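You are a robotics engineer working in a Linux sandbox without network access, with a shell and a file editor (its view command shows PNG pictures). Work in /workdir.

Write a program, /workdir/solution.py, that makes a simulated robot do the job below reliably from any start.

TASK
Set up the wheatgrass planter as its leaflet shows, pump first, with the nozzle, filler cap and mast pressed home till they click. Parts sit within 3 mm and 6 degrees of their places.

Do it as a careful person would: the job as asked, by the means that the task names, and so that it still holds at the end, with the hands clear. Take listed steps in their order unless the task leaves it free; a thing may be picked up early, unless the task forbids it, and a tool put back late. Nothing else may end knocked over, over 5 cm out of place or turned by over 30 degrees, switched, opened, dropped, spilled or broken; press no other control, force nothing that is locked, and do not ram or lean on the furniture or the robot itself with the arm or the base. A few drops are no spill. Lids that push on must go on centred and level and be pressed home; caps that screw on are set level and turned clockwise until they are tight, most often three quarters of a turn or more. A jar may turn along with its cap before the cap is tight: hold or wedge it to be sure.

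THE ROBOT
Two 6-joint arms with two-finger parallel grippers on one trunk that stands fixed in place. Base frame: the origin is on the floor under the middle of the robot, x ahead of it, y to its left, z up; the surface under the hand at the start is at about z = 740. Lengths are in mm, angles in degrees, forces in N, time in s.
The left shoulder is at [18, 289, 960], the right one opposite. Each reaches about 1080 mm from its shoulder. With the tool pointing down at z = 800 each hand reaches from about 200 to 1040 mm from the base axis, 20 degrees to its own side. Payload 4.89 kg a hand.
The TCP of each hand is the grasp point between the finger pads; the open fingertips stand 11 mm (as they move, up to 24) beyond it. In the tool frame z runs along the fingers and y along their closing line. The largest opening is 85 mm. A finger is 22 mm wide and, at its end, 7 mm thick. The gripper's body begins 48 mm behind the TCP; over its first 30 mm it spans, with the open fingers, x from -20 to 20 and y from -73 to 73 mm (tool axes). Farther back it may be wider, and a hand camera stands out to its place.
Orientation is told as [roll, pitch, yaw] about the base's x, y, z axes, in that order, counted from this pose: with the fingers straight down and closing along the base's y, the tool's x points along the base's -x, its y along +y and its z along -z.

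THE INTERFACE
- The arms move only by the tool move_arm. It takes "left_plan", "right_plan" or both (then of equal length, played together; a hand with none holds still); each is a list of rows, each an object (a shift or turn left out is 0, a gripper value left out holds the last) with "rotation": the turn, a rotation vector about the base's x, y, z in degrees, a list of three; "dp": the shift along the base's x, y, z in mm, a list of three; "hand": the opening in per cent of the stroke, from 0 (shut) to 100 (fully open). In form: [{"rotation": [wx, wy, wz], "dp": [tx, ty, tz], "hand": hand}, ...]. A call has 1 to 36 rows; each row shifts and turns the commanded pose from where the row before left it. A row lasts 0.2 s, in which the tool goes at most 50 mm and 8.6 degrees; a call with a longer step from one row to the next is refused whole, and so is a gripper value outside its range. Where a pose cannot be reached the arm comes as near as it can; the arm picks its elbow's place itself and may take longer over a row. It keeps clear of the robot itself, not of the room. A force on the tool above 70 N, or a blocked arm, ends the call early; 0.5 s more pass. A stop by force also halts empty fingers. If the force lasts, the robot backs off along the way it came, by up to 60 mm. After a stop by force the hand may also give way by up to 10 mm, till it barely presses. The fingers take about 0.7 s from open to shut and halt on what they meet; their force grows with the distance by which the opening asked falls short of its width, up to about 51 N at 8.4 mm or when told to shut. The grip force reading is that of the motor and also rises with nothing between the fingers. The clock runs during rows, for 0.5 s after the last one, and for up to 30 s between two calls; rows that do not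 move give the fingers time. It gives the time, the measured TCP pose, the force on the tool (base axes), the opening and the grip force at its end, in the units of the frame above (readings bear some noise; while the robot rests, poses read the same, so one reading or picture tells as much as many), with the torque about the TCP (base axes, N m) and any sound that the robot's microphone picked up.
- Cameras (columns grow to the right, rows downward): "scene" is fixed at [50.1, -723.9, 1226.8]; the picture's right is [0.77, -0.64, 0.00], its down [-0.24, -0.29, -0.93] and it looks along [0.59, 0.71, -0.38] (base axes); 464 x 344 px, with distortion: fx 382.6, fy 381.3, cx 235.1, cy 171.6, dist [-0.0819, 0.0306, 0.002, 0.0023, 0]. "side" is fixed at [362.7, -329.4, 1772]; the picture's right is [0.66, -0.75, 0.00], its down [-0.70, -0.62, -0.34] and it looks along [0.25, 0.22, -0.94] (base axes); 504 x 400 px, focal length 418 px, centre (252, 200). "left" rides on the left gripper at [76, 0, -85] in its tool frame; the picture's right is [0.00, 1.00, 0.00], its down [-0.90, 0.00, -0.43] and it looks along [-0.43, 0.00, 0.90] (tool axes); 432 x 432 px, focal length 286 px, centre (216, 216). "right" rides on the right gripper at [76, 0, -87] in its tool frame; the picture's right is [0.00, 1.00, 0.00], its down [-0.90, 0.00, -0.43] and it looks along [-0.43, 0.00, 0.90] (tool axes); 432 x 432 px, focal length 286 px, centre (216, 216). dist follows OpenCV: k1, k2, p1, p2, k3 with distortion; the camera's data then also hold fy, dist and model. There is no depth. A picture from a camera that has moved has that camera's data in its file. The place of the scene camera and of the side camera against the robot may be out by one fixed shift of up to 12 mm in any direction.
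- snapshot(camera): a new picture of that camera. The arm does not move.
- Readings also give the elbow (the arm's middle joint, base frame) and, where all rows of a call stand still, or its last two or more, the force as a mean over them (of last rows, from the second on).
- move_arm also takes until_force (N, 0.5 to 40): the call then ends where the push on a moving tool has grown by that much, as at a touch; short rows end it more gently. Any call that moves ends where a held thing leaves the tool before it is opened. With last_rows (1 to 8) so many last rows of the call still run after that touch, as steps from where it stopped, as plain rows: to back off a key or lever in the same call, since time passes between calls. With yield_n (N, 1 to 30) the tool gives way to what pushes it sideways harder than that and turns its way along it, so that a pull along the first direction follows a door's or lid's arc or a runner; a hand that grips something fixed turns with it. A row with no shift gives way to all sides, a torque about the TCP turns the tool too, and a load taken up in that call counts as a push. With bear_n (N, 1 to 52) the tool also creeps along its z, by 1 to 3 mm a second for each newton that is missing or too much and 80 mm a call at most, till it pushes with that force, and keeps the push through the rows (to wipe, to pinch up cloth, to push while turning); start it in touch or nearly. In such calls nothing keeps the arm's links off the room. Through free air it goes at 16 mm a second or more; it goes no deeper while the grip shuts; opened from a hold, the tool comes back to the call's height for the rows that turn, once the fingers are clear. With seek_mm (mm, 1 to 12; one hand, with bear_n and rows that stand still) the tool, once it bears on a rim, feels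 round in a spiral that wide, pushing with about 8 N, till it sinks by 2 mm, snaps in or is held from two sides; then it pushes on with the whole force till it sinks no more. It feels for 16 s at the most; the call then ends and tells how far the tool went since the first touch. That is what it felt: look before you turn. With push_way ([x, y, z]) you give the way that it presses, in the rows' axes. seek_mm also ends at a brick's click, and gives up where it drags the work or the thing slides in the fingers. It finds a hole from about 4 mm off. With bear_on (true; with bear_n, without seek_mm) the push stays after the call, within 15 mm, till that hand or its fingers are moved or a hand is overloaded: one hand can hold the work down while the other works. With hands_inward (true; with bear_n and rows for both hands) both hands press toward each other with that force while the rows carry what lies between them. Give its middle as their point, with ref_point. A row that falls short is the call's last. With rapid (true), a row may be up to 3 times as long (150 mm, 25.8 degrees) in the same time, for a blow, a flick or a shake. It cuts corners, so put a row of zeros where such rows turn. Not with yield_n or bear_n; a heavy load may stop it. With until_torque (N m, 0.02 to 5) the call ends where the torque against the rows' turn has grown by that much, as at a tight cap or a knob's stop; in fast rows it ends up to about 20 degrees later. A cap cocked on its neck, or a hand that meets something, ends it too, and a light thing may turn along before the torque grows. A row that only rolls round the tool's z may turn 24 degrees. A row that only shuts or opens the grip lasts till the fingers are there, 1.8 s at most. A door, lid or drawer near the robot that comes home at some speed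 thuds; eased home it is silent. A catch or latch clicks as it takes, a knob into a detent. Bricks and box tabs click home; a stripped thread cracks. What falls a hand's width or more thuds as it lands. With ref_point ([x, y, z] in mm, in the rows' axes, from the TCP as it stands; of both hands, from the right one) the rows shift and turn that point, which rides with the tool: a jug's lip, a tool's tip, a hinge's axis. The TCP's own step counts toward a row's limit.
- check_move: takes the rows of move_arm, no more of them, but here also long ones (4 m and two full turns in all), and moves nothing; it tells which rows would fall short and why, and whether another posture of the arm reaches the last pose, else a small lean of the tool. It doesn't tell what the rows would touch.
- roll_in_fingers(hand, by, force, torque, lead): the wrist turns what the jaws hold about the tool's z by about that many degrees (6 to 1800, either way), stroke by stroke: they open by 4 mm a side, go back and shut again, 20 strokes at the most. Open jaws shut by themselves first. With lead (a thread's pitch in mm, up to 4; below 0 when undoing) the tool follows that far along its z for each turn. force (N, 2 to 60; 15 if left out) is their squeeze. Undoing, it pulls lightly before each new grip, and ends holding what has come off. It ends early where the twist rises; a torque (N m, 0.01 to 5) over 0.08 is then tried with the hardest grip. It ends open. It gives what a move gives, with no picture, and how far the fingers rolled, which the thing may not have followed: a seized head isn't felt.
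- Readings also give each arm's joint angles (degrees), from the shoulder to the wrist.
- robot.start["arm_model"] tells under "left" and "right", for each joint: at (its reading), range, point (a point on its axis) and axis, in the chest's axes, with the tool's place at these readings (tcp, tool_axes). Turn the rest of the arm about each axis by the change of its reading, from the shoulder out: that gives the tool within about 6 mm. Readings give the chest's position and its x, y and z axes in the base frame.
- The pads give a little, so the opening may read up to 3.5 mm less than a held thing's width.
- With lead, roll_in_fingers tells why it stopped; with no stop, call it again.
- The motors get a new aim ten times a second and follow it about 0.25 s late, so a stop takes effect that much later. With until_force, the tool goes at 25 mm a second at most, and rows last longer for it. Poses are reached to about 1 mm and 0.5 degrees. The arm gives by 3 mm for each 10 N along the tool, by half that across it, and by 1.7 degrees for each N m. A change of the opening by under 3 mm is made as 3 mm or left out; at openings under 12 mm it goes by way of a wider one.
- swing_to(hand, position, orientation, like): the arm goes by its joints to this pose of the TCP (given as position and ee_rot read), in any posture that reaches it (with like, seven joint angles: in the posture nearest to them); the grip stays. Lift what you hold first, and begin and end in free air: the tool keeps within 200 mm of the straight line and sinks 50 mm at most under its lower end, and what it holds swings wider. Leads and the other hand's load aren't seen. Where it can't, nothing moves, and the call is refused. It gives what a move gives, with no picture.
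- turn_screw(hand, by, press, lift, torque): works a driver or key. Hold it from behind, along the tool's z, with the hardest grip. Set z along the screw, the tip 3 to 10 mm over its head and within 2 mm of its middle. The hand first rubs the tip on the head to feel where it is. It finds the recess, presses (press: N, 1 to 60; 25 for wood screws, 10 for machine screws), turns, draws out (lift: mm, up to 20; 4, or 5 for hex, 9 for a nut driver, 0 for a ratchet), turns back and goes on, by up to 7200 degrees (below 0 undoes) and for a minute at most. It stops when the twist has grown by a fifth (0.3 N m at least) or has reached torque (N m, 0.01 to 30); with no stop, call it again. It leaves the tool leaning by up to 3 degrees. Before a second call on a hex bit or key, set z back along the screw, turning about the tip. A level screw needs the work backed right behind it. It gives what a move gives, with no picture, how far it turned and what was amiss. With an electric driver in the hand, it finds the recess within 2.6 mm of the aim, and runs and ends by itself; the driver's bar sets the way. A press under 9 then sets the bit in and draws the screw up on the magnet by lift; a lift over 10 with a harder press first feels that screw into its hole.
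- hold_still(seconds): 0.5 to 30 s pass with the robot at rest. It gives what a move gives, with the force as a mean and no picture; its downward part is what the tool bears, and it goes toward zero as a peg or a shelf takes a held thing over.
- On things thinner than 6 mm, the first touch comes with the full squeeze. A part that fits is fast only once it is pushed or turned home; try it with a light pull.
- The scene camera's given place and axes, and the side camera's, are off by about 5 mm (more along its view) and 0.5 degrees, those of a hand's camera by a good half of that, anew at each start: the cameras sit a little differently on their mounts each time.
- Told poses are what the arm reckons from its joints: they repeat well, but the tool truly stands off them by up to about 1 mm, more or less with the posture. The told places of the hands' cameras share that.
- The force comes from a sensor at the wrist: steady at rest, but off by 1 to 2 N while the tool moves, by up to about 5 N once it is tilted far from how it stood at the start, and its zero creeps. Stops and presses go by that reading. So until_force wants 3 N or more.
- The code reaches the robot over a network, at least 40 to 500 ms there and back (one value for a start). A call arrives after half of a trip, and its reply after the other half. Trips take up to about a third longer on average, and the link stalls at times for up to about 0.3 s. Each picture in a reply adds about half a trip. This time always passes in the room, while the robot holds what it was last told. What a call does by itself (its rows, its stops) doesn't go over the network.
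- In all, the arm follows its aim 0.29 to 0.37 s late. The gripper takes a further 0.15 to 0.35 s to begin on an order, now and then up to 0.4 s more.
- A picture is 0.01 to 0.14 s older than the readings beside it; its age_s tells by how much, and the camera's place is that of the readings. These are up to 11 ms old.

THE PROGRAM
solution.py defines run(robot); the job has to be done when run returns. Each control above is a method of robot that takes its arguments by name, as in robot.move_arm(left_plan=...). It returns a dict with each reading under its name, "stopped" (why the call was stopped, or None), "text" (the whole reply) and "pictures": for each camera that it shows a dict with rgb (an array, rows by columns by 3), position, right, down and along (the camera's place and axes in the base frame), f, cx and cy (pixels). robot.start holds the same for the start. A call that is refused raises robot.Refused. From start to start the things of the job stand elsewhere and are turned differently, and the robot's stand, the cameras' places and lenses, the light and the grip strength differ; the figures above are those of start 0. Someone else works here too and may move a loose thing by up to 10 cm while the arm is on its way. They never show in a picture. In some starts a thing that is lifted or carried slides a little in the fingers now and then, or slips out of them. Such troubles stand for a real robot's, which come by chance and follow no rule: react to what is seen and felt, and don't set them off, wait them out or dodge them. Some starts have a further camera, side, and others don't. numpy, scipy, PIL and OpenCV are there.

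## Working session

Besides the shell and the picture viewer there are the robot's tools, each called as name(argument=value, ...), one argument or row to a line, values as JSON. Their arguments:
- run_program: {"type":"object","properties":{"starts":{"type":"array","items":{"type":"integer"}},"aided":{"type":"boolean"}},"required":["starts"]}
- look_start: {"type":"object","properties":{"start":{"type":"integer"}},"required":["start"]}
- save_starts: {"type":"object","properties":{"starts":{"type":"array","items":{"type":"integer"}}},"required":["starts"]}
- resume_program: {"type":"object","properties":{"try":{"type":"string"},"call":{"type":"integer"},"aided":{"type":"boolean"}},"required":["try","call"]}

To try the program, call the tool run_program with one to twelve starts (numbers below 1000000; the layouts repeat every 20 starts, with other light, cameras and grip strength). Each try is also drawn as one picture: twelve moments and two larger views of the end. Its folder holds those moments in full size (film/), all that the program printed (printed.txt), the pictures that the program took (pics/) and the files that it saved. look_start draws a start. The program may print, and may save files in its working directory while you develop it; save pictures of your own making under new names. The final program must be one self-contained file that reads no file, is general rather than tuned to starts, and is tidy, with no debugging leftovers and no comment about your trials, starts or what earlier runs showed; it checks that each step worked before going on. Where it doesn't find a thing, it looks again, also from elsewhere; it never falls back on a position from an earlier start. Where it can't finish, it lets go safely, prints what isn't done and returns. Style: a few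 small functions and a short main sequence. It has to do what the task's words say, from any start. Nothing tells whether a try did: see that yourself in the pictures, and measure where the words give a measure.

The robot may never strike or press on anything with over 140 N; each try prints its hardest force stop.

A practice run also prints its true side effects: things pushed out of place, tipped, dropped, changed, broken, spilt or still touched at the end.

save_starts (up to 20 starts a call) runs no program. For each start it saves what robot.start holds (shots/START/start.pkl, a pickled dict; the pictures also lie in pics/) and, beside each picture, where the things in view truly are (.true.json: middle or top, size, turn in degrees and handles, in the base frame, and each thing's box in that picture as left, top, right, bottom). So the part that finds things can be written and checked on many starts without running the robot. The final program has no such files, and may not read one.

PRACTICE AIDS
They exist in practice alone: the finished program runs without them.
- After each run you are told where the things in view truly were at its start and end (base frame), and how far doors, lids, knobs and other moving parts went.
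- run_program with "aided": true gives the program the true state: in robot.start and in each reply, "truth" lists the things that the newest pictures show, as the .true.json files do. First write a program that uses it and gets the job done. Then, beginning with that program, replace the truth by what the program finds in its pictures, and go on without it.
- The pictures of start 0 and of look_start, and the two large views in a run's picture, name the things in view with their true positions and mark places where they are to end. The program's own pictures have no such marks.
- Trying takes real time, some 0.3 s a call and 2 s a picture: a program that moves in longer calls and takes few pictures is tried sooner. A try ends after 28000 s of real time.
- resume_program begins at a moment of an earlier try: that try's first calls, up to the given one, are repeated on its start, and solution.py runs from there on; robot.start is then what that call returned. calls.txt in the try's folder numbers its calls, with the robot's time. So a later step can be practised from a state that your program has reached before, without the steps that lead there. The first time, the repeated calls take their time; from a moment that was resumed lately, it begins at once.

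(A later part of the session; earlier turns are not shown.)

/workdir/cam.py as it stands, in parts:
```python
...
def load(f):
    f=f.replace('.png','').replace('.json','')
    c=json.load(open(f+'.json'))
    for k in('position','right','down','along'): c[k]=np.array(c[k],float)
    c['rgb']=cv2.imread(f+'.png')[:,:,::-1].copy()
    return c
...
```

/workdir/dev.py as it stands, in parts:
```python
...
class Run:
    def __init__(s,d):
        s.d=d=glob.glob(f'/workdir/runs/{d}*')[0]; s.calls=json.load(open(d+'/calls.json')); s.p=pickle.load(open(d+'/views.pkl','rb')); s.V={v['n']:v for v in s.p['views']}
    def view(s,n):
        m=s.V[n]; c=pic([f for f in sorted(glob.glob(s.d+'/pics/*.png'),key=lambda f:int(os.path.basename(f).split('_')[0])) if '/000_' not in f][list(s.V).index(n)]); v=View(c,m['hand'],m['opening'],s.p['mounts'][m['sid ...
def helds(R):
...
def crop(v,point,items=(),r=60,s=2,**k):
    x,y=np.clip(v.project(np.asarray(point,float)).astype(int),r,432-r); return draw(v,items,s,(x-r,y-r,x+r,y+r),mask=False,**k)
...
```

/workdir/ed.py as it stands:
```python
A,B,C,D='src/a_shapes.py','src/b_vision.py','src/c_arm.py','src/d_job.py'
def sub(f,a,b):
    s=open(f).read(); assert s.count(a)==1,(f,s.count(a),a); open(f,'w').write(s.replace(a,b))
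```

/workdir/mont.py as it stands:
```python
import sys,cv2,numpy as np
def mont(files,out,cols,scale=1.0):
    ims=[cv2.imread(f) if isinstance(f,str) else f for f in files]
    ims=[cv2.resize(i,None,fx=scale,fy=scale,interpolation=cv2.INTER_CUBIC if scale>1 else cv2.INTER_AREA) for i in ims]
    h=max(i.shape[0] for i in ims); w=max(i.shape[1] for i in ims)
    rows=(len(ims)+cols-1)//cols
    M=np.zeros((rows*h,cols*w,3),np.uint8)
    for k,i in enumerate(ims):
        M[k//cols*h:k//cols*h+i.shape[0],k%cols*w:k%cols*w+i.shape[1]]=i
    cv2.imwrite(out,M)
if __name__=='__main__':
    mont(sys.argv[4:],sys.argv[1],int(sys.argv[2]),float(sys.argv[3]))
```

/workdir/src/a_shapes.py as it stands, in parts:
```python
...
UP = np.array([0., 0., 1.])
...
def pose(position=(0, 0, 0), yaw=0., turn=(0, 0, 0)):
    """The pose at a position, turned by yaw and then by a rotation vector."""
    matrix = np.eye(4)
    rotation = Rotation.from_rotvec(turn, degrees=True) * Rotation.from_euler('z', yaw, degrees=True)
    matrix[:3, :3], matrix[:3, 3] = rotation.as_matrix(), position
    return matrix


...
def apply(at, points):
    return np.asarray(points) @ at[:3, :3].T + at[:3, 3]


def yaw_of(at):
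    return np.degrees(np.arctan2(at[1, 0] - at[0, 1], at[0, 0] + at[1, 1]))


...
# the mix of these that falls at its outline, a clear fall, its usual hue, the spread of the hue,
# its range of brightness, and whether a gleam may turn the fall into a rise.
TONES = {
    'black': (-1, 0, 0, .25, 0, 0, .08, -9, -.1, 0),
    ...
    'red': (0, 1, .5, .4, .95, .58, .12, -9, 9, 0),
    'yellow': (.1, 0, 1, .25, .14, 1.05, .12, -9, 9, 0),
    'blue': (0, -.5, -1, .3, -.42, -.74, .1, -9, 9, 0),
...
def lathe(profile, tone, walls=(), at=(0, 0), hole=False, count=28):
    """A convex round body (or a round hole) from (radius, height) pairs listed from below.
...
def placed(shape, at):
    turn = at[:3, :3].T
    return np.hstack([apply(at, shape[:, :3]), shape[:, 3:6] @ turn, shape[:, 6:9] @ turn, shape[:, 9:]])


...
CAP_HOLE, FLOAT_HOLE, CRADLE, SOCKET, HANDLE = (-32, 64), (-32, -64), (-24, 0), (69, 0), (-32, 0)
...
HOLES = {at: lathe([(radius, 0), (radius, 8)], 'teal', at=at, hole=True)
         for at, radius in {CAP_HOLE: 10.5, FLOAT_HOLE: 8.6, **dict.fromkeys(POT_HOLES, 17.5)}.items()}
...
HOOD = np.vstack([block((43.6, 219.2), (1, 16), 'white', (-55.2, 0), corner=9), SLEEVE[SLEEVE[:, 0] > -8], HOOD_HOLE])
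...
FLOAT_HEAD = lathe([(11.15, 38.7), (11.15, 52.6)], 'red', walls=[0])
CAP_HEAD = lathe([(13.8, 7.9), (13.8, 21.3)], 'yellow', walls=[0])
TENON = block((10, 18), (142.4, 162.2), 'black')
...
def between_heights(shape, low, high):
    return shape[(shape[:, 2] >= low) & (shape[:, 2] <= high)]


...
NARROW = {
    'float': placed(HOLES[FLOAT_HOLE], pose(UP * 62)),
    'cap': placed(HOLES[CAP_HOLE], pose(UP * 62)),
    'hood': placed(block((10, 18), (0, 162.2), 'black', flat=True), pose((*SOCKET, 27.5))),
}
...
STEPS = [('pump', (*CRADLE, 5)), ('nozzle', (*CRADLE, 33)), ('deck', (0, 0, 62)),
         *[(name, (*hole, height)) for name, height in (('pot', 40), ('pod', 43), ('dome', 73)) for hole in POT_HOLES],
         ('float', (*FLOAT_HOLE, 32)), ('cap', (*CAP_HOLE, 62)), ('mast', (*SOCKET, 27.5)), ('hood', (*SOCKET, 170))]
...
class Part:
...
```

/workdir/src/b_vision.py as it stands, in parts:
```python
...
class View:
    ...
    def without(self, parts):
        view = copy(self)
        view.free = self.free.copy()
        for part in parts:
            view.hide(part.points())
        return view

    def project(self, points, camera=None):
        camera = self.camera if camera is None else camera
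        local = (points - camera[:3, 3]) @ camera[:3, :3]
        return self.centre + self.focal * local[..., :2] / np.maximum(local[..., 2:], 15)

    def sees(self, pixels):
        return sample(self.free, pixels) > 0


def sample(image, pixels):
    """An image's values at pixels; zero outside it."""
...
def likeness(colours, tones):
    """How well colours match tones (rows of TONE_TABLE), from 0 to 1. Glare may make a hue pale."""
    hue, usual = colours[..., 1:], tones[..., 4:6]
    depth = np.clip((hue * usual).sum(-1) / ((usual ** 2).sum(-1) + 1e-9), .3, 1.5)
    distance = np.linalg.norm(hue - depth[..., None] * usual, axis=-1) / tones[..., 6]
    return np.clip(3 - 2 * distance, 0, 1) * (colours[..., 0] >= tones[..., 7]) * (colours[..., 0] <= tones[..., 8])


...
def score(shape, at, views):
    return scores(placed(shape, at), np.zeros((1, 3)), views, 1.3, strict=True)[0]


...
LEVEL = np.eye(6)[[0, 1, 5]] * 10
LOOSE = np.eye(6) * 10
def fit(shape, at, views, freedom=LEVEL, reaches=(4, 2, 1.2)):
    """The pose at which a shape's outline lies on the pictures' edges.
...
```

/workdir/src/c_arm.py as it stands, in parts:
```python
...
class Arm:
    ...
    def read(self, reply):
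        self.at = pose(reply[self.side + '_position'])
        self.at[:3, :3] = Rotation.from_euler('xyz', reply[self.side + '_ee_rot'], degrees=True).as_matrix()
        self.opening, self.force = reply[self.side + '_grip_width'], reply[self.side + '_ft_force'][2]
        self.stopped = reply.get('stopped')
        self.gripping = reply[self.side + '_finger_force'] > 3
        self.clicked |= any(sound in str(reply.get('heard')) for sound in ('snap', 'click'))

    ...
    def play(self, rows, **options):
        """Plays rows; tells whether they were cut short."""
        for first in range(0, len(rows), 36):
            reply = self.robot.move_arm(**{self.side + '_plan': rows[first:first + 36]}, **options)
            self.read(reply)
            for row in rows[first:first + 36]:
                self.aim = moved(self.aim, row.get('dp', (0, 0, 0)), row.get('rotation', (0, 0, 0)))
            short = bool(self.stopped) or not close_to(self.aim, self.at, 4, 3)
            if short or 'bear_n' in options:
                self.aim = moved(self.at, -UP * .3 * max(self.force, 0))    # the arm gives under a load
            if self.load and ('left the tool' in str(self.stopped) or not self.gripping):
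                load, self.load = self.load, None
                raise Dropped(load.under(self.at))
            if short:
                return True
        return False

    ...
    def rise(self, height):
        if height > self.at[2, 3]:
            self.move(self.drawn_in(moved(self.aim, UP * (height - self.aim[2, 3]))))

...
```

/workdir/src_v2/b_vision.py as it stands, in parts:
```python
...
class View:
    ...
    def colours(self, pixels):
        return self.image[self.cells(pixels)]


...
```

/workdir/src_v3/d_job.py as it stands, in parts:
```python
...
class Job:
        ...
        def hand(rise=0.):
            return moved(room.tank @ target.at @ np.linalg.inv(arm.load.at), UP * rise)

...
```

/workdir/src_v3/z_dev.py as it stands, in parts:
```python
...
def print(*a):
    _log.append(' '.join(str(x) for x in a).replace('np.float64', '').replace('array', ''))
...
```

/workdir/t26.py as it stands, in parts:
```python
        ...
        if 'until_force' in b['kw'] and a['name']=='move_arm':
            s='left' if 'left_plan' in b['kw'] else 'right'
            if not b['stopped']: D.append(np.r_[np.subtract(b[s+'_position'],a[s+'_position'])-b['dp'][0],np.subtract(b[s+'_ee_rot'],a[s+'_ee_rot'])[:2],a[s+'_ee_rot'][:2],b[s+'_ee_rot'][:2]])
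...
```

View /workdir/v/a.png

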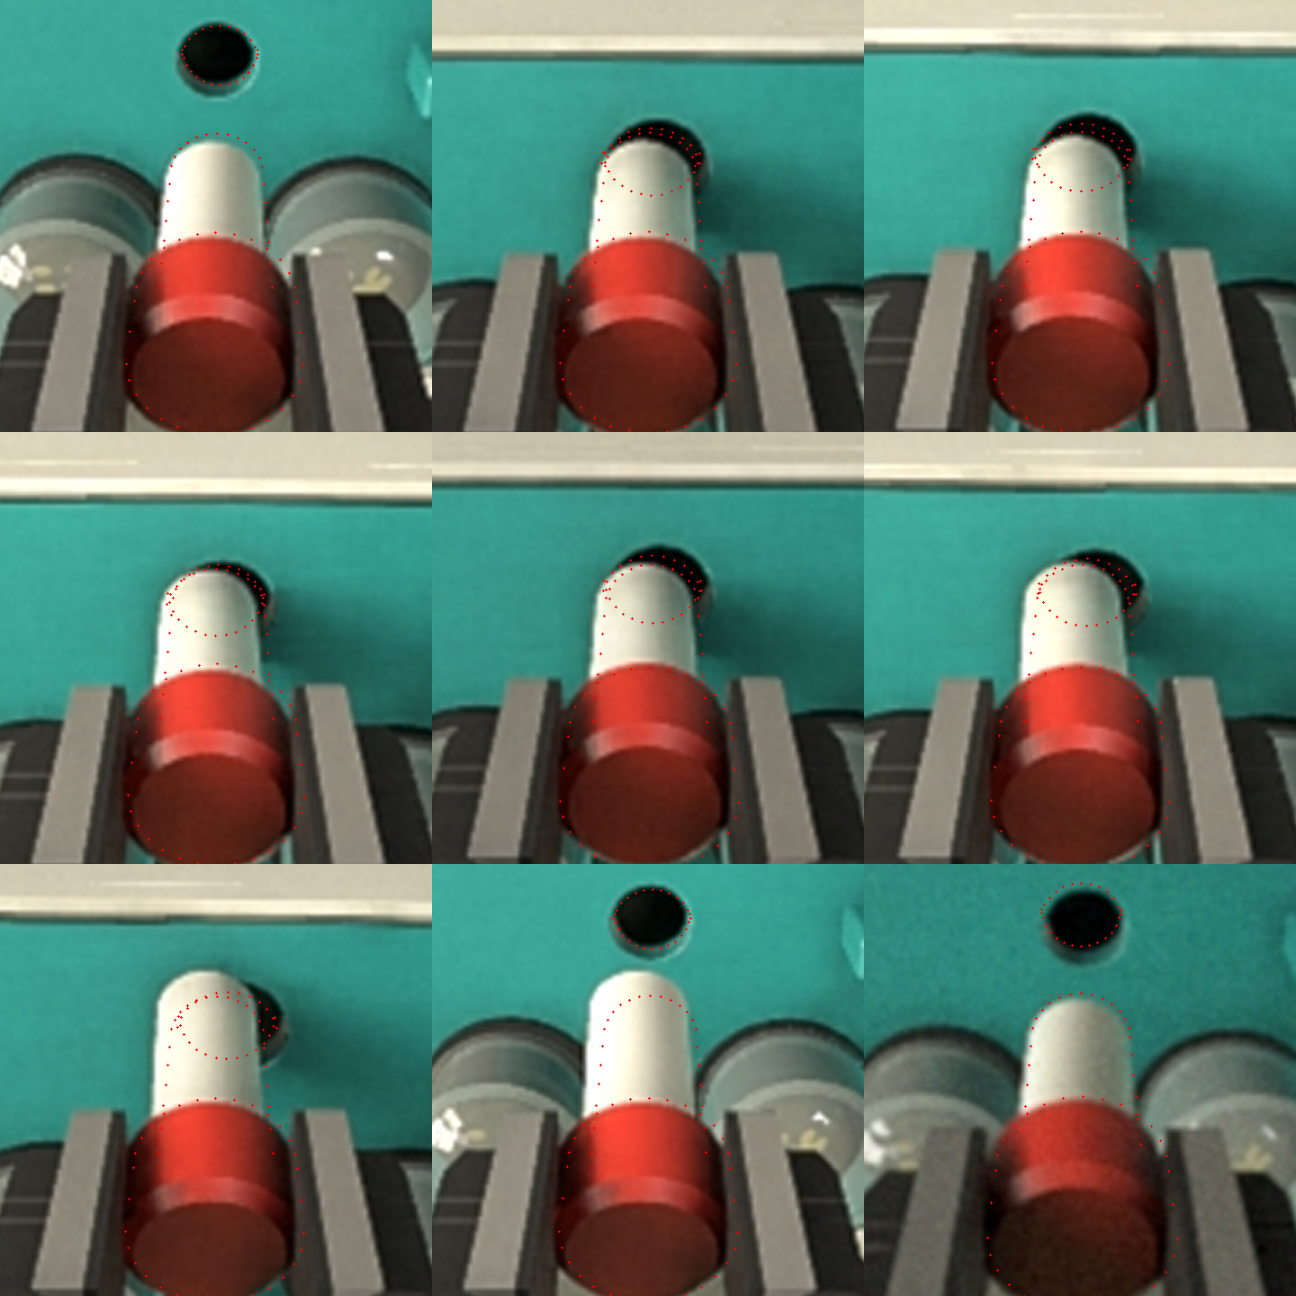

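```bash
cd /workdir && export OMP_NUM_THREADS=1 OPENBLAS_NUM_THREADS=1 && cat > t1.py <<'E'
from dev import *
ims=[]
for r in ('018_start25','018_start26','018_start28','018_start34'):
    R=Run(r)
    H=[h for h in helds(R) if h[0]=='hood']
    for name,n,at in H[:2]+(H[-1:] if len(H)>2 else []):
        v=R.view(n); a=v.hand@at
        tank=[p for nm,p in v.parts if nm=='tank'][0]
        ims.append(crop(v,apply(tank,(69,0,189)),[(HOOD,a),(NARROW['hood'],tank)],r=110,s=2))
mont(ims,'v/a.png',3,1)
E
python3 t1.py
```

```text
(no output)
```

View /workdir/v/a.png

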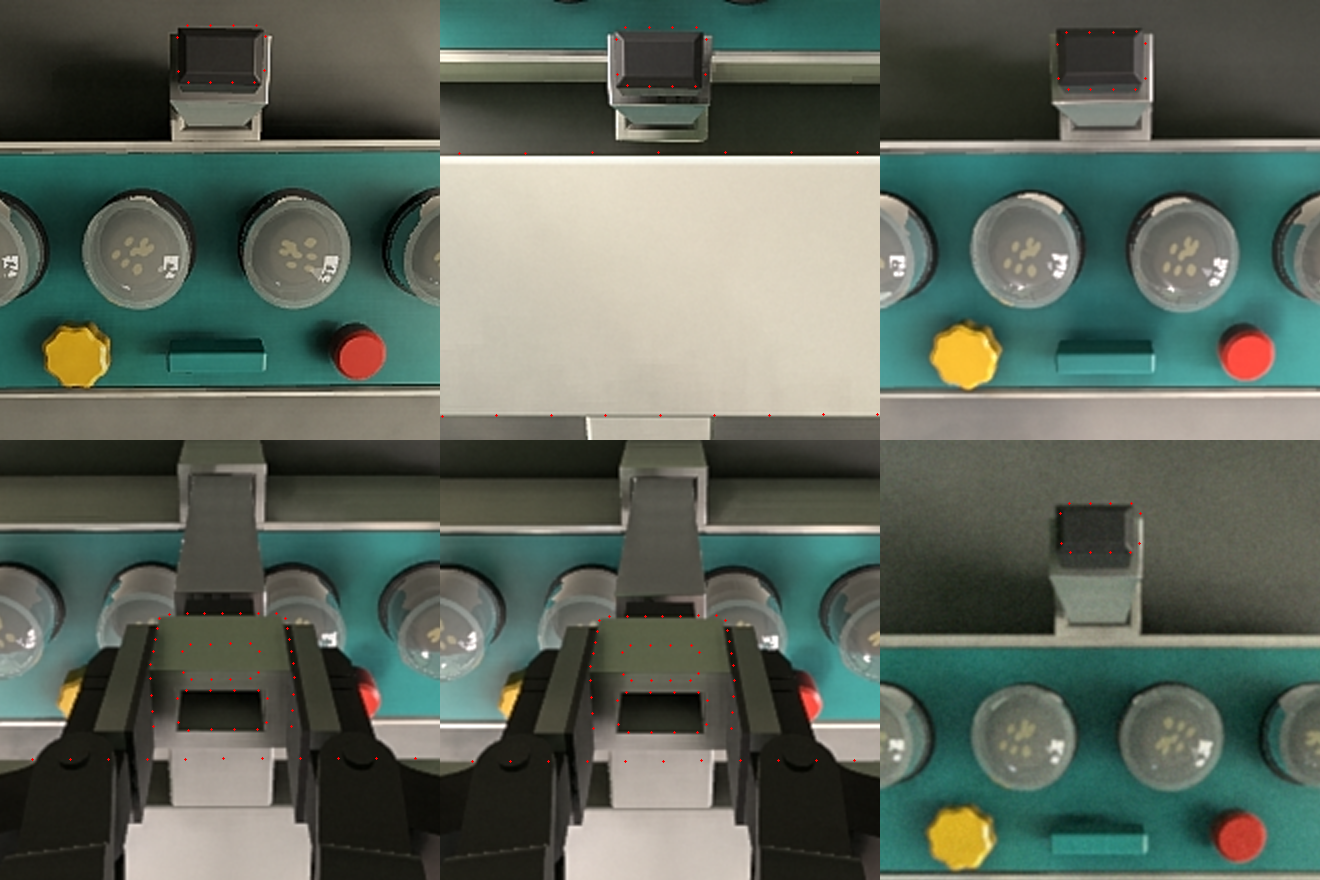

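```bash
cd /workdir && export OMP_NUM_THREADS=1 OPENBLAS_NUM_THREADS=1 && cat > t1.py <<'E'
from dev import *
import re
STEM=between_heights(lathe([(8,0),(8,38)],'white',[0]),0,30)
NEAR={'float':placed(between_heights(HOLES[FLOAT_HOLE],7,9),pose(UP*62)),'cap':placed(between_heights(HOLES[CAP_HOLE],7,9),pose(UP*62)),'hood':placed(TENON,pose((*SOCKET,27.5)))}
seats=dict(STEPS)
for d in sorted(glob.glob('runs/01[4-8]*')):
    r=os.path.basename(d)
    try: R=Run(r)
    except Exception as e: continue
    log=open(R.d+'/log.txt').read().split('\n')
    for nm in ('float','cap','hood'):
        H=[h for h in helds(R) if h[0]==nm]
        if not H: continue
        name,n,at=H[0]; v=R.view(n); a=v.hand@at; side=R.V[n]['side']
        tank=[p for k,p in v.parts if k=='tank'][0]
        # hand position at release
        rel=[c for c in R.calls[n:] if c['name']=='move_arm' and c['kw'].get(side+'_plan')==1][0]
        end=np.array(R.calls[rel['n']-2][side+'_position'])
        w=v.without([Part(nm,a)])
        out=[]
        for shape in (NARROW[nm],NEAR[nm]):
            s=fit(shape,tank,[w],LEVEL[:2],(4,2,1.2)); out.append((score(shape,s,[w]),s))
        off=(a[:3,3]-v.hand[:3,3])[:2]
        if nm=='float':
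            b=fit(FLOAT_HEAD,a,[v],LOOSE[2:3],(10,3,1.5)); b=b if abs(b[2,3]-a[2,3])>2 else a
            t=fit(STEM,b,[v],LEVEL[:2],(3,1.5)); extra=(round(score(STEM,t,[v]),2),(t-a)[:2,3].round(1))
        else: extra=''
        f=lambda T:(end[:2]+off-apply(T,seats[nm])[:2]).round(1)
        print(r,nm[:4],side[0],'%4d'%yaw_of(v.hand),'z%.0f'%(end[2]+at[2,3]-apply(tank,seats[nm])[2]),'prior',f(tank),' old %.2f'%out[0][0],f(out[0][1]),' new %.2f'%out[1][0],f(out[1][1]),extra)
E
python3 t1.py | sort -k2,2 -s | sed 's/  */ /g'
```

```text
017_start25 cap r 0 z3 prior [-0.9 2.8] old 0.63 [-1.4 3.3] new 0.85 [-1.6 2.4] 
017_start27 cap r 0 z-2 prior [ 0.4 -0.1] old 0.79 [-1.3 1.8] new 0.85 [-0.6 1.1] 
017_start33 cap r 0 z-3 prior [ 0.5 -0.1] old 0.79 [0.5 0.5] new 0.77 [ 0.7 -0.8] 
018_start25 cap r 0 z8 prior [ 3.1 -1.2] old 0.83 [ 1.6 -0.3] new 0.93 [ 1.5 -1.3] 
018_start26 cap r 0 z-1 prior [1.2 0.5] old 0.70 [-0.1 1.5] new 0.85 [-0.2 0.8] 
018_start28 cap r 0 z-3 prior [2.2 0.3] old 0.72 [-0.7 1.1] new 0.77 [0. 0.6] 
018_start34 cap r 0 z-4 prior [-0. 1.4] old 0.71 [-1.5 1.3] new 0.79 [-1.3 0.1] 
017_start24 floa r 0 z38 prior [ 1.7 -2.2] old 0.70 [-1.1 0.1] new 0.77 [-1.1 -0.6] (np.float64(0.55), array([-0. , -0.9]))
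017_start25 floa r 0 z9 prior [ 1.1 -0.5] old 0.89 [-1.6 1.1] new 0.86 [-1.2 0. ] (np.float64(0.59), array([ 1.1, -1. ]))
017_start27 floa r 0 z0 prior [ 0.4 -1.5] old 0.64 [-0.6 -0. ] new 0.88 [-0. -0.1] (np.float64(0.8), array([ 0.1, -0.4]))
017_start33 floa r 0 z-0 prior [-0.6 0.6] old 0.79 [-0.3 0.4] new 0.85 [-0.6 -0.8] (np.float64(0.86), array([0.8, 0. ]))
017_start34 floa r 0 z38 prior [ 0.5 -0. ] old 0.73 [0. 1.1] new 0.85 [0.1 0.3] (np.float64(0.81), array([ 0.9, -0.7]))
018_start24 floa r 0 z-0 prior [ 0.9 -1. ] old 0.74 [-0.6 1.3] new 0.78 [-1. -0.] (np.float64(0.49), array([ 0. , -0.3]))
018_start25 floa r 0 z1 prior [ 0.5 -1.2] old 0.91 [-1.1 0.9] new 0.92 [-1. 0.1] (np.float64(0.58), array([ 0.8, -0.2]))
018_start26 floa r 0 z0 prior [1.6 0. ] old 0.68 [-0.4 1.2] new 0.85 [-0.5 0.6] (np.float64(0.67), array([0.5, 0.3]))
018_start28 floa r 0 z38 prior [1. 0.5] old 0.56 [0.5 0.2] new 0.70 [ 0.8 -0.1] (np.float64(0.84), array([ 0.3, -0.2]))
018_start34 floa r 0 z38 prior [ 1.2 -2.1] old 0.63 [ 0.5 -0. ] new 0.77 [-0. -1.7] (np.float64(0.87), array([ 1.3, -0.8]))
017_start25 hood l -179 z0 prior [0.7 0.4] old 0.04 [-0.9 -1.5] new 0.51 [-1.5 -1.7] 
017_start27 hood l 179 z17 prior [ 1.7 -0.2] old 0.16 [ 5.3 -1. ] new 0.78 [-1.5 -1.6] 
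017_start33 hood l 0 z0 prior [0.4 0.3] old 0.00 [0.4 0.3] new 0.00 [0.4 0.3] 
018_start25 hood l 179 z0 prior [0.7 0.7] old 0.44 [ 1.2 -0.9] new 0.80 [0.8 0.6] 
018_start26 hood l 0 z0 prior [-0.2 0.5] old 0.25 [-0.8 1.5] new 0.42 [-2.5 1.6] 
018_start28 hood l 179 z17 prior [ 1. -0.4] old 0.29 [0.3 0.3] new 0.30 [1.4 0.8] 
018_start34 hood l 179 z-0 prior [0.3 0.6] old 0.45 [ 0.7 -0.4] new 0.85 [ 0. -0.7] 
```

```bash
cd /workdir && export OMP_NUM_THREADS=1 OPENBLAS_NUM_THREADS=1 && python3 - <<'E'
s=open('t1.py').read()
s=s.replace("""rel=[c for c in R.calls[n:] if c['name']=='move_arm' and c['kw'].get(side+'_plan')==1][0]
        end=np.array(R.calls[rel['n']-2][side+'_position'])""","""rel=[c for c in R.calls[n:] if c['name']=='move_arm' and c[side+'_grip_width']>v.opening+4][0]
        end=np.array(rel[side+'_position'])""").replace("runs/01[4-8]*","runs/01[2-8]*").replace("if nm=='float':","if nm=='float':").replace("(round(score(STEM,t,[v]),2),(t-a)[:2,3].round(1))","'tip %.2f %s => %s'%(score(STEM,t,[v]),(t-a)[:2,3].round(1),(end[:2]+off-apply(out[1][1],seats[nm])[:2]+(t-a)[:2,3]).round(1))")
open('t1.py','w').write(s)
E
python3 t1.py | sort -k2,2 -s | sed 's/  */ /g'
```

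```text
012_start23 cap r 0 z2 prior [-0.2 0.3] old 0.80 [-2.9 1. ] new 0.99 [-1.9 0.2] 
012_start29 cap r 0 z-2 prior [0.3 0.3] old 0.67 [-0.8 1.3] new 0.85 [-0.9 0.4] 
017_start25 cap r 0 z1 prior [-0.9 0.9] old 0.63 [-1.4 1.4] new 0.85 [-1.6 0.5] 
017_start27 cap r 0 z-2 prior [ 0.5 -0.1] old 0.79 [-1.2 1.8] new 0.85 [-0.5 1.1] 
017_start33 cap r 0 z-3 prior [ 0.5 -0.1] old 0.79 [0.5 0.5] new 0.77 [ 0.7 -0.8] 
018_start25 cap r 0 z8 prior [ 3.2 -1.3] old 0.83 [ 1.7 -0.4] new 0.93 [ 1.6 -1.4] 
018_start26 cap r 0 z-0 prior [1.1 0.7] old 0.70 [-0.2 1.7] new 0.85 [-0.3 1. ] 
018_start28 cap r 0 z-3 prior [2.1 0.2] old 0.72 [-0.8 1. ] new 0.77 [-0.1 0.5] 
018_start34 cap r 0 z-4 prior [0.5 1.6] old 0.71 [-1. 1.5] new 0.79 [-0.8 0.3] 
012_start23 floa r 0 z-0 prior [0.7 0.9] old 0.88 [-1.6 1.5] new 1.00 [-0.9 0.5] tip 0.85 [0.2 0. ] => [-0.8 0.5]
012_start29 floa r 0 z-0 prior [-0.1 -1.1] old 0.61 [-0.8 0.5] new 0.62 [-0.6 -0.5] tip 0.79 [ 0.5 -0.3] => [-0.1 -0.8]
017_start24 floa r 0 z-0 prior [-0.3 -0.1] old 0.70 [-3.1 2.2] new 0.77 [-3.1 1.5] tip 0.55 [-0. -0.9] => [-3.1 0.6]
017_start25 floa r 0 z-0 prior [-1.8 -2. ] old 0.89 [-4.5 -0.4] new 0.86 [-4.1 -1.5] tip 0.59 [ 1.1 -1. ] => [-3. -2.5]
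017_start27 floa r 0 z0 prior [ 0.4 -1.5] old 0.64 [-0.6 -0. ] new 0.88 [-0. -0.1] tip 0.80 [ 0.1 -0.4] => [ 0.1 -0.5]
017_start33 floa r 0 z-0 prior [-0.7 0.6] old 0.79 [-0.4 0.4] new 0.85 [-0.7 -0.8] tip 0.86 [0.8 0. ] => [ 0.2 -0.8]
017_start34 floa r 0 z-35 prior [-162.8 211.6] old 0.73 [-163.3 212.7] new 0.85 [-163.2 211.9] tip 0.81 [ 0.9 -0.7] => [-162.3 211.2]
018_start24 floa r 0 z-0 prior [ 0.9 -0.9] old 0.74 [-0.6 1.4] new 0.78 [-1. 0.1] tip 0.49 [ 0. -0.3] => [-1. -0.3]
018_start25 floa r 0 z1 prior [ 0.3 -2.1] old 0.91 [-1.3 0. ] new 0.92 [-1.2 -0.8] tip 0.58 [ 0.8 -0.2] => [-0.5 -1. ]
018_start26 floa r 0 z-1 prior [ 1.2 -0.7] old 0.68 [-0.8 0.5] new 0.85 [-0.9 -0.1] tip 0.67 [0.5 0.3] => [-0.5 0.2]
018_start28 floa r 0 z-0 prior [-0.2 0.2] old 0.56 [-0.7 -0.1] new 0.70 [-0.4 -0.4] tip 0.84 [ 0.3 -0.2] => [-0.2 -0.6]
018_start34 floa r 0 z-3 prior [-0.9 -0.4] old 0.63 [-1.6 1.7] new 0.77 [-2.1 -0. ] tip 0.87 [ 1.3 -0.8] => [-0.8 -0.8]
012_start23 hood l 179 z0 prior [0.2 0.3] old 0.29 [-0.3 -1.7] new 0.36 [-0.9 -1.6] 
012_start29 hood l 179 z-1 prior [ 0.5 -0.2] old 0.34 [ 4.8 -0.4] new 0.69 [-1.2 -2.1] 
017_start25 hood l -179 z0 prior [-0.3 0.7] old 0.04 [-1.9 -1.2] new 0.51 [-2.5 -1.4] 
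017_start27 hood l 179 z1 prior [10.7 -0.6] old 0.16 [14.3 -1.4] new 0.78 [ 7.5 -2. ] 
017_start33 hood l 0 z-1 prior [0.2 0.2] old 0.00 [0.2 0.2] new 0.00 [0.2 0.2] 
018_start25 hood l 179 z0 prior [0.7 0.8] old 0.44 [ 1.2 -0.8] new 0.80 [0.8 0.7] 
018_start26 hood l 0 z0 prior [-0.2 0.6] old 0.25 [-0.8 1.6] new 0.42 [-2.5 1.7] 
018_start28 hood l 179 z0 prior [0.8 0.7] old 0.29 [0.1 1.4] new 0.30 [1.2 1.9] 
018_start34 hood l 179 z-0 prior [0.3 0.6] old 0.45 [ 0.7 -0.4] new 0.85 [ 0. -0.7] 
```

```bash
cd /workdir && export OMP_NUM_THREADS=1 OPENBLAS_NUM_THREADS=1 && cat > t2.py <<'E'
from dev import *
R=Run('018_start24')
ns=list(R.V); at=pose((377,-237,740)); ims=[]
for n in ns[:18]+ns[-20:]:
    v=R.view(n); p=v.project(apply(at,(0,0,15)))
    if v.sees(p[None])[0]:
        a=fit(CAP_HEAD,at,[v],LEVEL[:2])
        top=v.project(apply(a,np.array([(0,0,22.),(-13,0,14)])))
        print(n,R.V[n]['side'],v.hand[:3,3].round(),'%.2f'%score(CAP_HEAD,a,[v]),sample(v.image,top).round(2).tolist(),sample(v.rgb,top).tolist(), v.rgb[int(p[1])+25,int(p[0])])
        ims.append(crop(v,apply(at,(0,0,15)),[],r=40,s=4))
mont(ims,'v/a.png',4,1)
E
python3 t2.py
```

```text
27 right [ 400.   10. 1030.] 0.55 [[0.30000001192092896, -0.019999999552965164, -0.019999999552965164], [0.03999999910593033, 0.05000000074505806, 0.3700000047683716]] [[234, 233, 211], [219, 202, 121]] [199 193 174]
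29 right [ 400. -180. 1029.] 0.50 [[0.25, -0.019999999552965164, 0.10000000149011612], [0.05999999865889549, 0.03999999910593033, 0.38999998569488525]] [[229, 228, 180], [216, 202, 116]] [176 169 151]
268 right [ 340.  -81. 1030.] 0.45 [[0.25999999046325684, -0.019999999552965164, 0.09000000357627869], [-0.03999999910593033, 0.07000000029802322, 0.5199999809265137]] [[249, 248, 197], [223, 202, 100]] [193 187 164]
270 right [ 340. -271. 1030.] 0.47 [[0.23000000417232513, -0.009999999776482582, 0.11999999731779099], [-0.15000000596046448, 0.07999999821186066, 0.4300000071525574]] [[234, 231, 179], [178, 158, 86]] [174 167 148]
300 right [ 400.    9. 1030.] 0.50 [[0.30000001192092896, -0.019999999552965164, -0.009999999776482582], [0.05000000074505806, 0.03999999910593033, 0.38999998569488525]] [[230, 228, 203], [221, 206, 123]] [193 186 167]
302 right [ 400. -181. 1030.] 0.48 [[0.23999999463558197, -0.019999999552965164, 0.10999999940395355], [0.019999999552965164, 0.05000000074505806, 0.4300000071525574]] [[242, 240, 187], [225, 207, 115]] [184 177 158]
```

View /workdir/v/a.png

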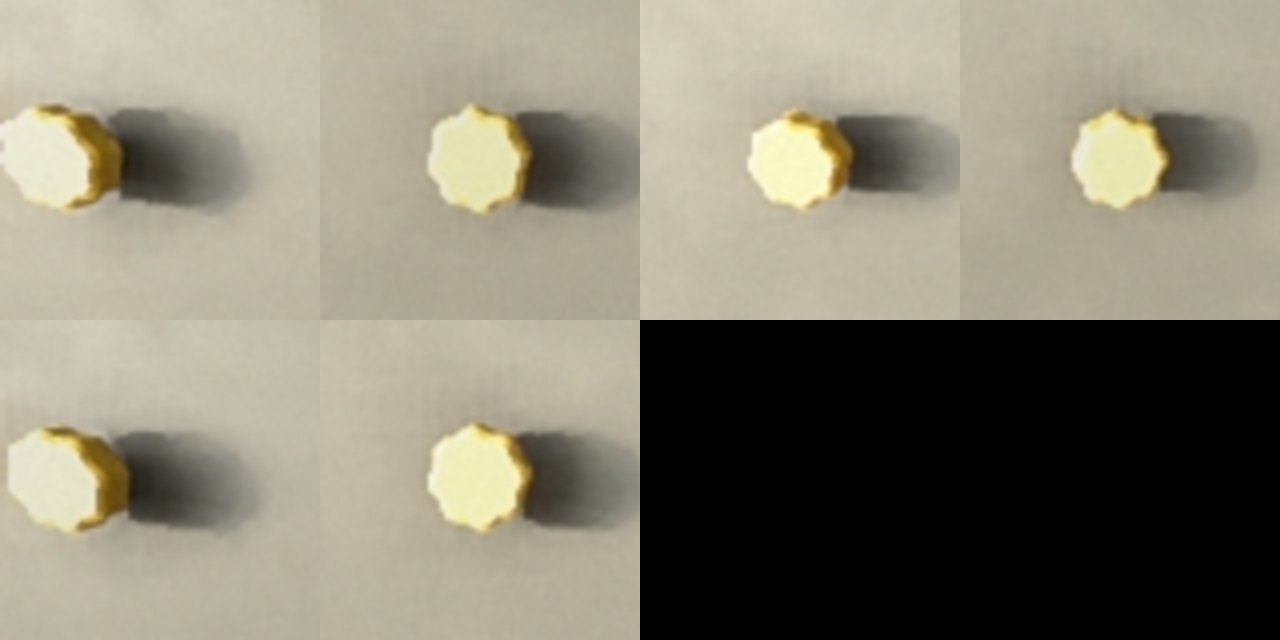

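```bash
cd /workdir && cat ev.py mkset.py ec.py es.py
```

```text
from dev import *
from multiprocessing import Pool
S=pickle.load(open('set.pkl','rb'))
ORDER=('tank','mast','hood','pot','pod','dome','float','cap','nozzle','pump')
def one(s):
    D=S[s]; R=Run(D['run']); views=[R.view(n) for n in D['sweep']]
    truth=D['truth']+[(n,at) for n,at in D['room'] if n in('mast','cap','nozzle','tank')]
    room=Room(); room.table=D['table']; flat=pose(UP*room.table); room.loose=[Part(n,at) for n,at in truth if n=='deck']
    out='%3d '%s; t0=time.time()
    for name in ORDER:
        T=[at for n,at in truth if n==name]; kind=KINDS[name]
        if len(sys.argv)>1 and name not in sys.argv[1:]:
            room.loose+=[Part(name,at) for at in T]; continue
        hits=search(name,[b for b in stances(name,room.table) if name!='tank' or abs(yaw_of(b))<25],room.AREA,views,len(T)+1,lambda p:covered(room.loose,p,4))
        def err(at): return min((apart(at,t)+(abs(wrap(yaw_of(at)-yaw_of(t),kind.period))/3 if kind.period else 0)) for t in T)
        tv=[v for v,at in hits if err(at)<6]; fv=[v for v,at in hits if err(at)>=6]
        lo=min(tv) if len(tv)==len(T) else 0; hi=max(fv+[0])
        out+='%s %.2f/%.2f%s '%(name,lo,hi,'!!' if lo<hi+.1 else '  ')
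        room.loose+=[Part(name,at) for at in T]
    return out+'%.0fs'%(time.time()-t0)
if __name__=='__main__':
    with Pool(2) as p:
        for l in p.imap(one,list(S)): print(l)
"""collects survey views + true poses per run into set.pkl (raw pictures, so View can change)"""
from dev import *
NAMES={'black water pump':'pump','teal planter deck':'deck','black net pot':'pot','brown seed pod':'pod','clear dome':'dome','red level float':'float','white lamp hood':'hood'}
def true_parts(truth):
    out=[]
    for t in truth:
        n=NAMES.get(t['name'])
        if not n or t['tilt']>3: continue
        at=pose((*t['centre'][:2],t['foot_top_z'][0]),t['yaw']+(90 if KINDS[n].period else 0))
        if n=='hood': at=at@pose((33.4,0,0))
        out.append((n,at))
    return out
if __name__=='__main__':
  S={}
  for d in sorted(glob.glob('runs/01[1-9]_*')+glob.glob('runs/0[2-9]?_*')):
    r=os.path.basename(d); s=int(r.split('start')[1])
    if not os.path.exists(d+'/views.pkl') or s in S: continue
    R=Run(r); ns=list(R.V)
    if len(ns)<17 or not R.calls[0].get('truth'): continue
    truth=true_parts(R.calls[0]['truth'])
    S[s]=dict(run=r,sweep=ns[0:4]+ns[8:12],truth=truth,room=R.view(ns[16]).parts,table=R.p['table'],
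        close=[(name,n) for name in KINDS for n in tagged(R,name+' close')])
    print(s,r,[(n,at[:2,3].round().tolist(),round(yaw_of(at))) for n,at in S[s]['room'] if n in('tank','mast','cap','nozzle','hood')],[(at[:2,3].round().tolist(),round(yaw_of(at))) for n,at in truth if n=='hood'])
  pickle.dump(S,open('set.pkl','wb'))
from dev import *
import collections
from multiprocessing import Pool
RUNS=sys.argv[1:] or ('014_start25','012_start23','012_start29','011_start21','011_start22','012_start27','012_start33','012_start24','012_start26','012_start28','012_start32')
def one(r):
    R=Run(r); out=[]
    for name in KINDS:
        for n in tagged(R,name+' close'):
            v=R.view(n); at=nearest_part(v,name); tb=R.p['table']
            h=search(name,stances(name,tb),around(at,14),[v]); f=search(name,stances(name,tb,True),around(at,14),[v])
            out.append((name,r[4:].replace('start','')+':%d'%n,h[0][0] if h else 0,apart(h[0][1],at) if h else 0,tilt_of(f[0][1]) if f else -1,f[0][0] if f else 0))
    return out
if __name__=='__main__':
    with Pool(2) as p: res=sum(p.map(one,RUNS),[])
    for name in KINDS:
        L=sorted([x for x in res if x[0]==name],key=lambda x:x[2])
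        if L: print(name,len(L),'low:',' '.join('%s %.2f(%.0f)'%x[1:4] for x in L[:5]),'| fallen:',' '.join('%s %.2f %d %.2f'%(x[1],x[2],x[4],x[5]) for x in L if x[4]>1))
from dev import *
import collections
def seatedset(runs):
    out=[]
    for r in runs:
        R=Run(r)
        log=open(R.d+'/log.txt').read().split('\n'); name=None; names=[]
        for l in log:
            if l[:1].isalpha() and '(' in l and l.split()[0] in KINDS: name=l
            names.append(name)
        last=None
        for c in R.calls:
            if c['name']=='snapshot' and c['log']+1<len(log) and 'seated' in log[c['log']+1] and names[c['log']]!=last:
                last=names[c['log']]; nm=last.split()[0]
                v=R.view(c['n']); tank=[at for n,at in v.parts if n=='tank'][0]
                i=[k for k,(n,s) in enumerate(STEPS) if n==nm and np.allclose(s[:2],eval(last[len(nm):])[:2])][0]
                out.append((r,c['n'],v,tank,i))
    return out
RUNS=('014_start25','012_start23','012_start29','011_start21','011_start22','012_start27','012_start33','012_start24','012_start26','012_start28','012_start32')
if __name__=='__main__':
    pos=collections.defaultdict(list); neg=collections.defaultdict(list)
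    def sc(v,tank,i):
        name,seat=STEPS[i]; at=tank@pose(seat); sh=SEATED.get(name,KINDS[name].shape)
        if not v.sees(v.project(apply(at,UP*KINDS[name].height))): return None
        seen=fit(sh,at,[v],LEVEL[:3 if KINDS[name].period else 2],(3,1.5))
        return round(float(score(sh,seen,[v]))*(1 if close_to(seen,at,4,6) else -1),2)
    for r,n,v,tank,i in seatedset(RUNS):
        pos[STEPS[i][0]].append(sc(v,tank,i))
        if i+1<len(STEPS): neg[STEPS[i+1][0]].append(sc(v,tank,i+1))
    for k in pos:
        print(k,'pos',sorted(x for x in pos[k] if x is not None)[:8],len(pos[k]),'neg',sorted((abs(x) for x in neg[k] if x is not None),reverse=True)[:5])
```

```bash
cd /workdir && export OMP_NUM_THREADS=1 OPENBLAS_NUM_THREADS=1 && cp -r src src_v4 && python3 ev.py cap | tr '\n' ' '; echo; python3 - <<'E'
from ed import *
sub(A,"""# its range of brightness, and whether a gleam may turn the fall into a rise.
""","""# its range of brightness, and whether a gleam may turn the fall into a rise.
""")
sub(A,"'yellow': (.1, 0, 1, .25,","'yellow': (.4, 0, 1, .25,")
sub(B,"""    depth = np.clip((hue * usual).sum(-1) / ((usual ** 2).sum(-1) + 1e-9), .3, 1.5)
""","""    bleached = (colours[..., 0] > .18) & (usual[..., 1] > 1)    # yellow under a lamp
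    depth = np.clip((hue * usual).sum(-1) / ((usual ** 2).sum(-1) + 1e-9), .3 * ~bleached, 1.5)
""")
E
python3 ev.py cap | tr '\n' ' '
```

```text
 21 cap 0.95/0.33   1s  22 cap 0.90/0.28   1s  23 cap 0.91/0.29   1s  24 cap 0.00/0.27!! 1s  25 cap 0.94/0.23   1s  26 cap 0.78/0.29   1s  27 cap 0.91/0.23   1s  28 cap 0.91/0.29   1s  29 cap 0.83/0.23   1s  32 cap 0.89/0.25   1s  33 cap 0.88/0.25   1s 
 21 cap 0.99/0.25   1s  22 cap 0.99/0.27   1s  23 cap 0.96/0.40   2s  24 cap 0.59/0.25   2s  25 cap 0.99/0.32   1s  26 cap 0.87/0.23   1s  27 cap 0.99/0.35   1s  28 cap 0.96/0.22   1s  29 cap 0.93/0.24   1s  32 cap 1.00/0.32   1s  33 cap 0.98/0.29   1s 
```

```bash
cd /workdir && export OMP_NUM_THREADS=1 OPENBLAS_NUM_THREADS=1 && cat > t3.py <<'E'
from dev import *
for d in sorted(glob.glob('runs/0*/calls.json')):
    C=json.load(open(d)); log=open(d.replace('calls.json','log.txt')).read().split('\n')
    for i,c in enumerate(C):
        if 'left the tool' in str(c.get('stopped')):
            side='left' if 'left_plan' in c['kw'] else 'right'
            step=[l for l in log[:c['log']] if l[:1].isalpha()][-1]
            print(d[5:16],step[:24],c['stopped'][:18],c['kw'],np.round(C[i-1].get(side+'_position',[0])),'->',np.round(c[side+'_position']),c['dp'],c.get('time'),c.get('heard'))
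E
python3 t3.py; for d in runs/01[2-8]*; do echo -n "$(basename $d):$(grep -c seated $d/log.txt) "; done
```

```text
012_start27 pot (14, -96, 40) stopped in row 6 ( {'right_plan': 16} [ 728. -194.  798.] -> [ 728. -194.  922.] [[-140.63, 197.26, 131.93]] 234.0 None
012_start29 hood (69, 0, 170) stopped in row 6 ( {'left_plan': 36} [776. 312. 766.] -> [776. 313. 884.] [[-132.84, -104.16, 234.52]] 643.3 None
012_start33 pot (14, -32, 40) stopped in row 6 ( {'right_plan': 17} [ 661. -113.  798.] -> [ 661. -114.  913.] [[-22.71, 182.32, 131.93]] 258.0 None
017_start27 pot (14, 96, 40) stopped in row 5 ( {'right_plan': 15} [422.  20. 798.] -> [421.  19. 927.] [[166.01, 175.01, 131.93]] 273.4 None
017_start27 pot (14, 96, 40) stopped in row 29  {'right_plan': 34} [0] -> [418. -19. 825.] [[-56.91, 140.39, 28.46]] 306.5 None
018_start32 pump (-24, 0, 5) stopped in row 36  {'right_plan': 36} [ 895. -186.  776.] -> [360. 220. 845.] [[-534.31, 406.09, 69.26]] 156.4 None
012_start23:19 012_start24:0 012_start25:2 012_start26:2 012_start27:13 012_start28:2 012_start29:19 012_start30:0 012_start31:0 012_start32:2 012_start33:4 012_start35:0 014_start25:10 014_start30:0 017_start24:16 017_start25:19 017_start26:1 017_start27:19 017_start33:20 017_start34:15 018_start24:16 018_start25:26 018_start26:26 018_start28:26 018_start32:0 018_start34:28 
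```

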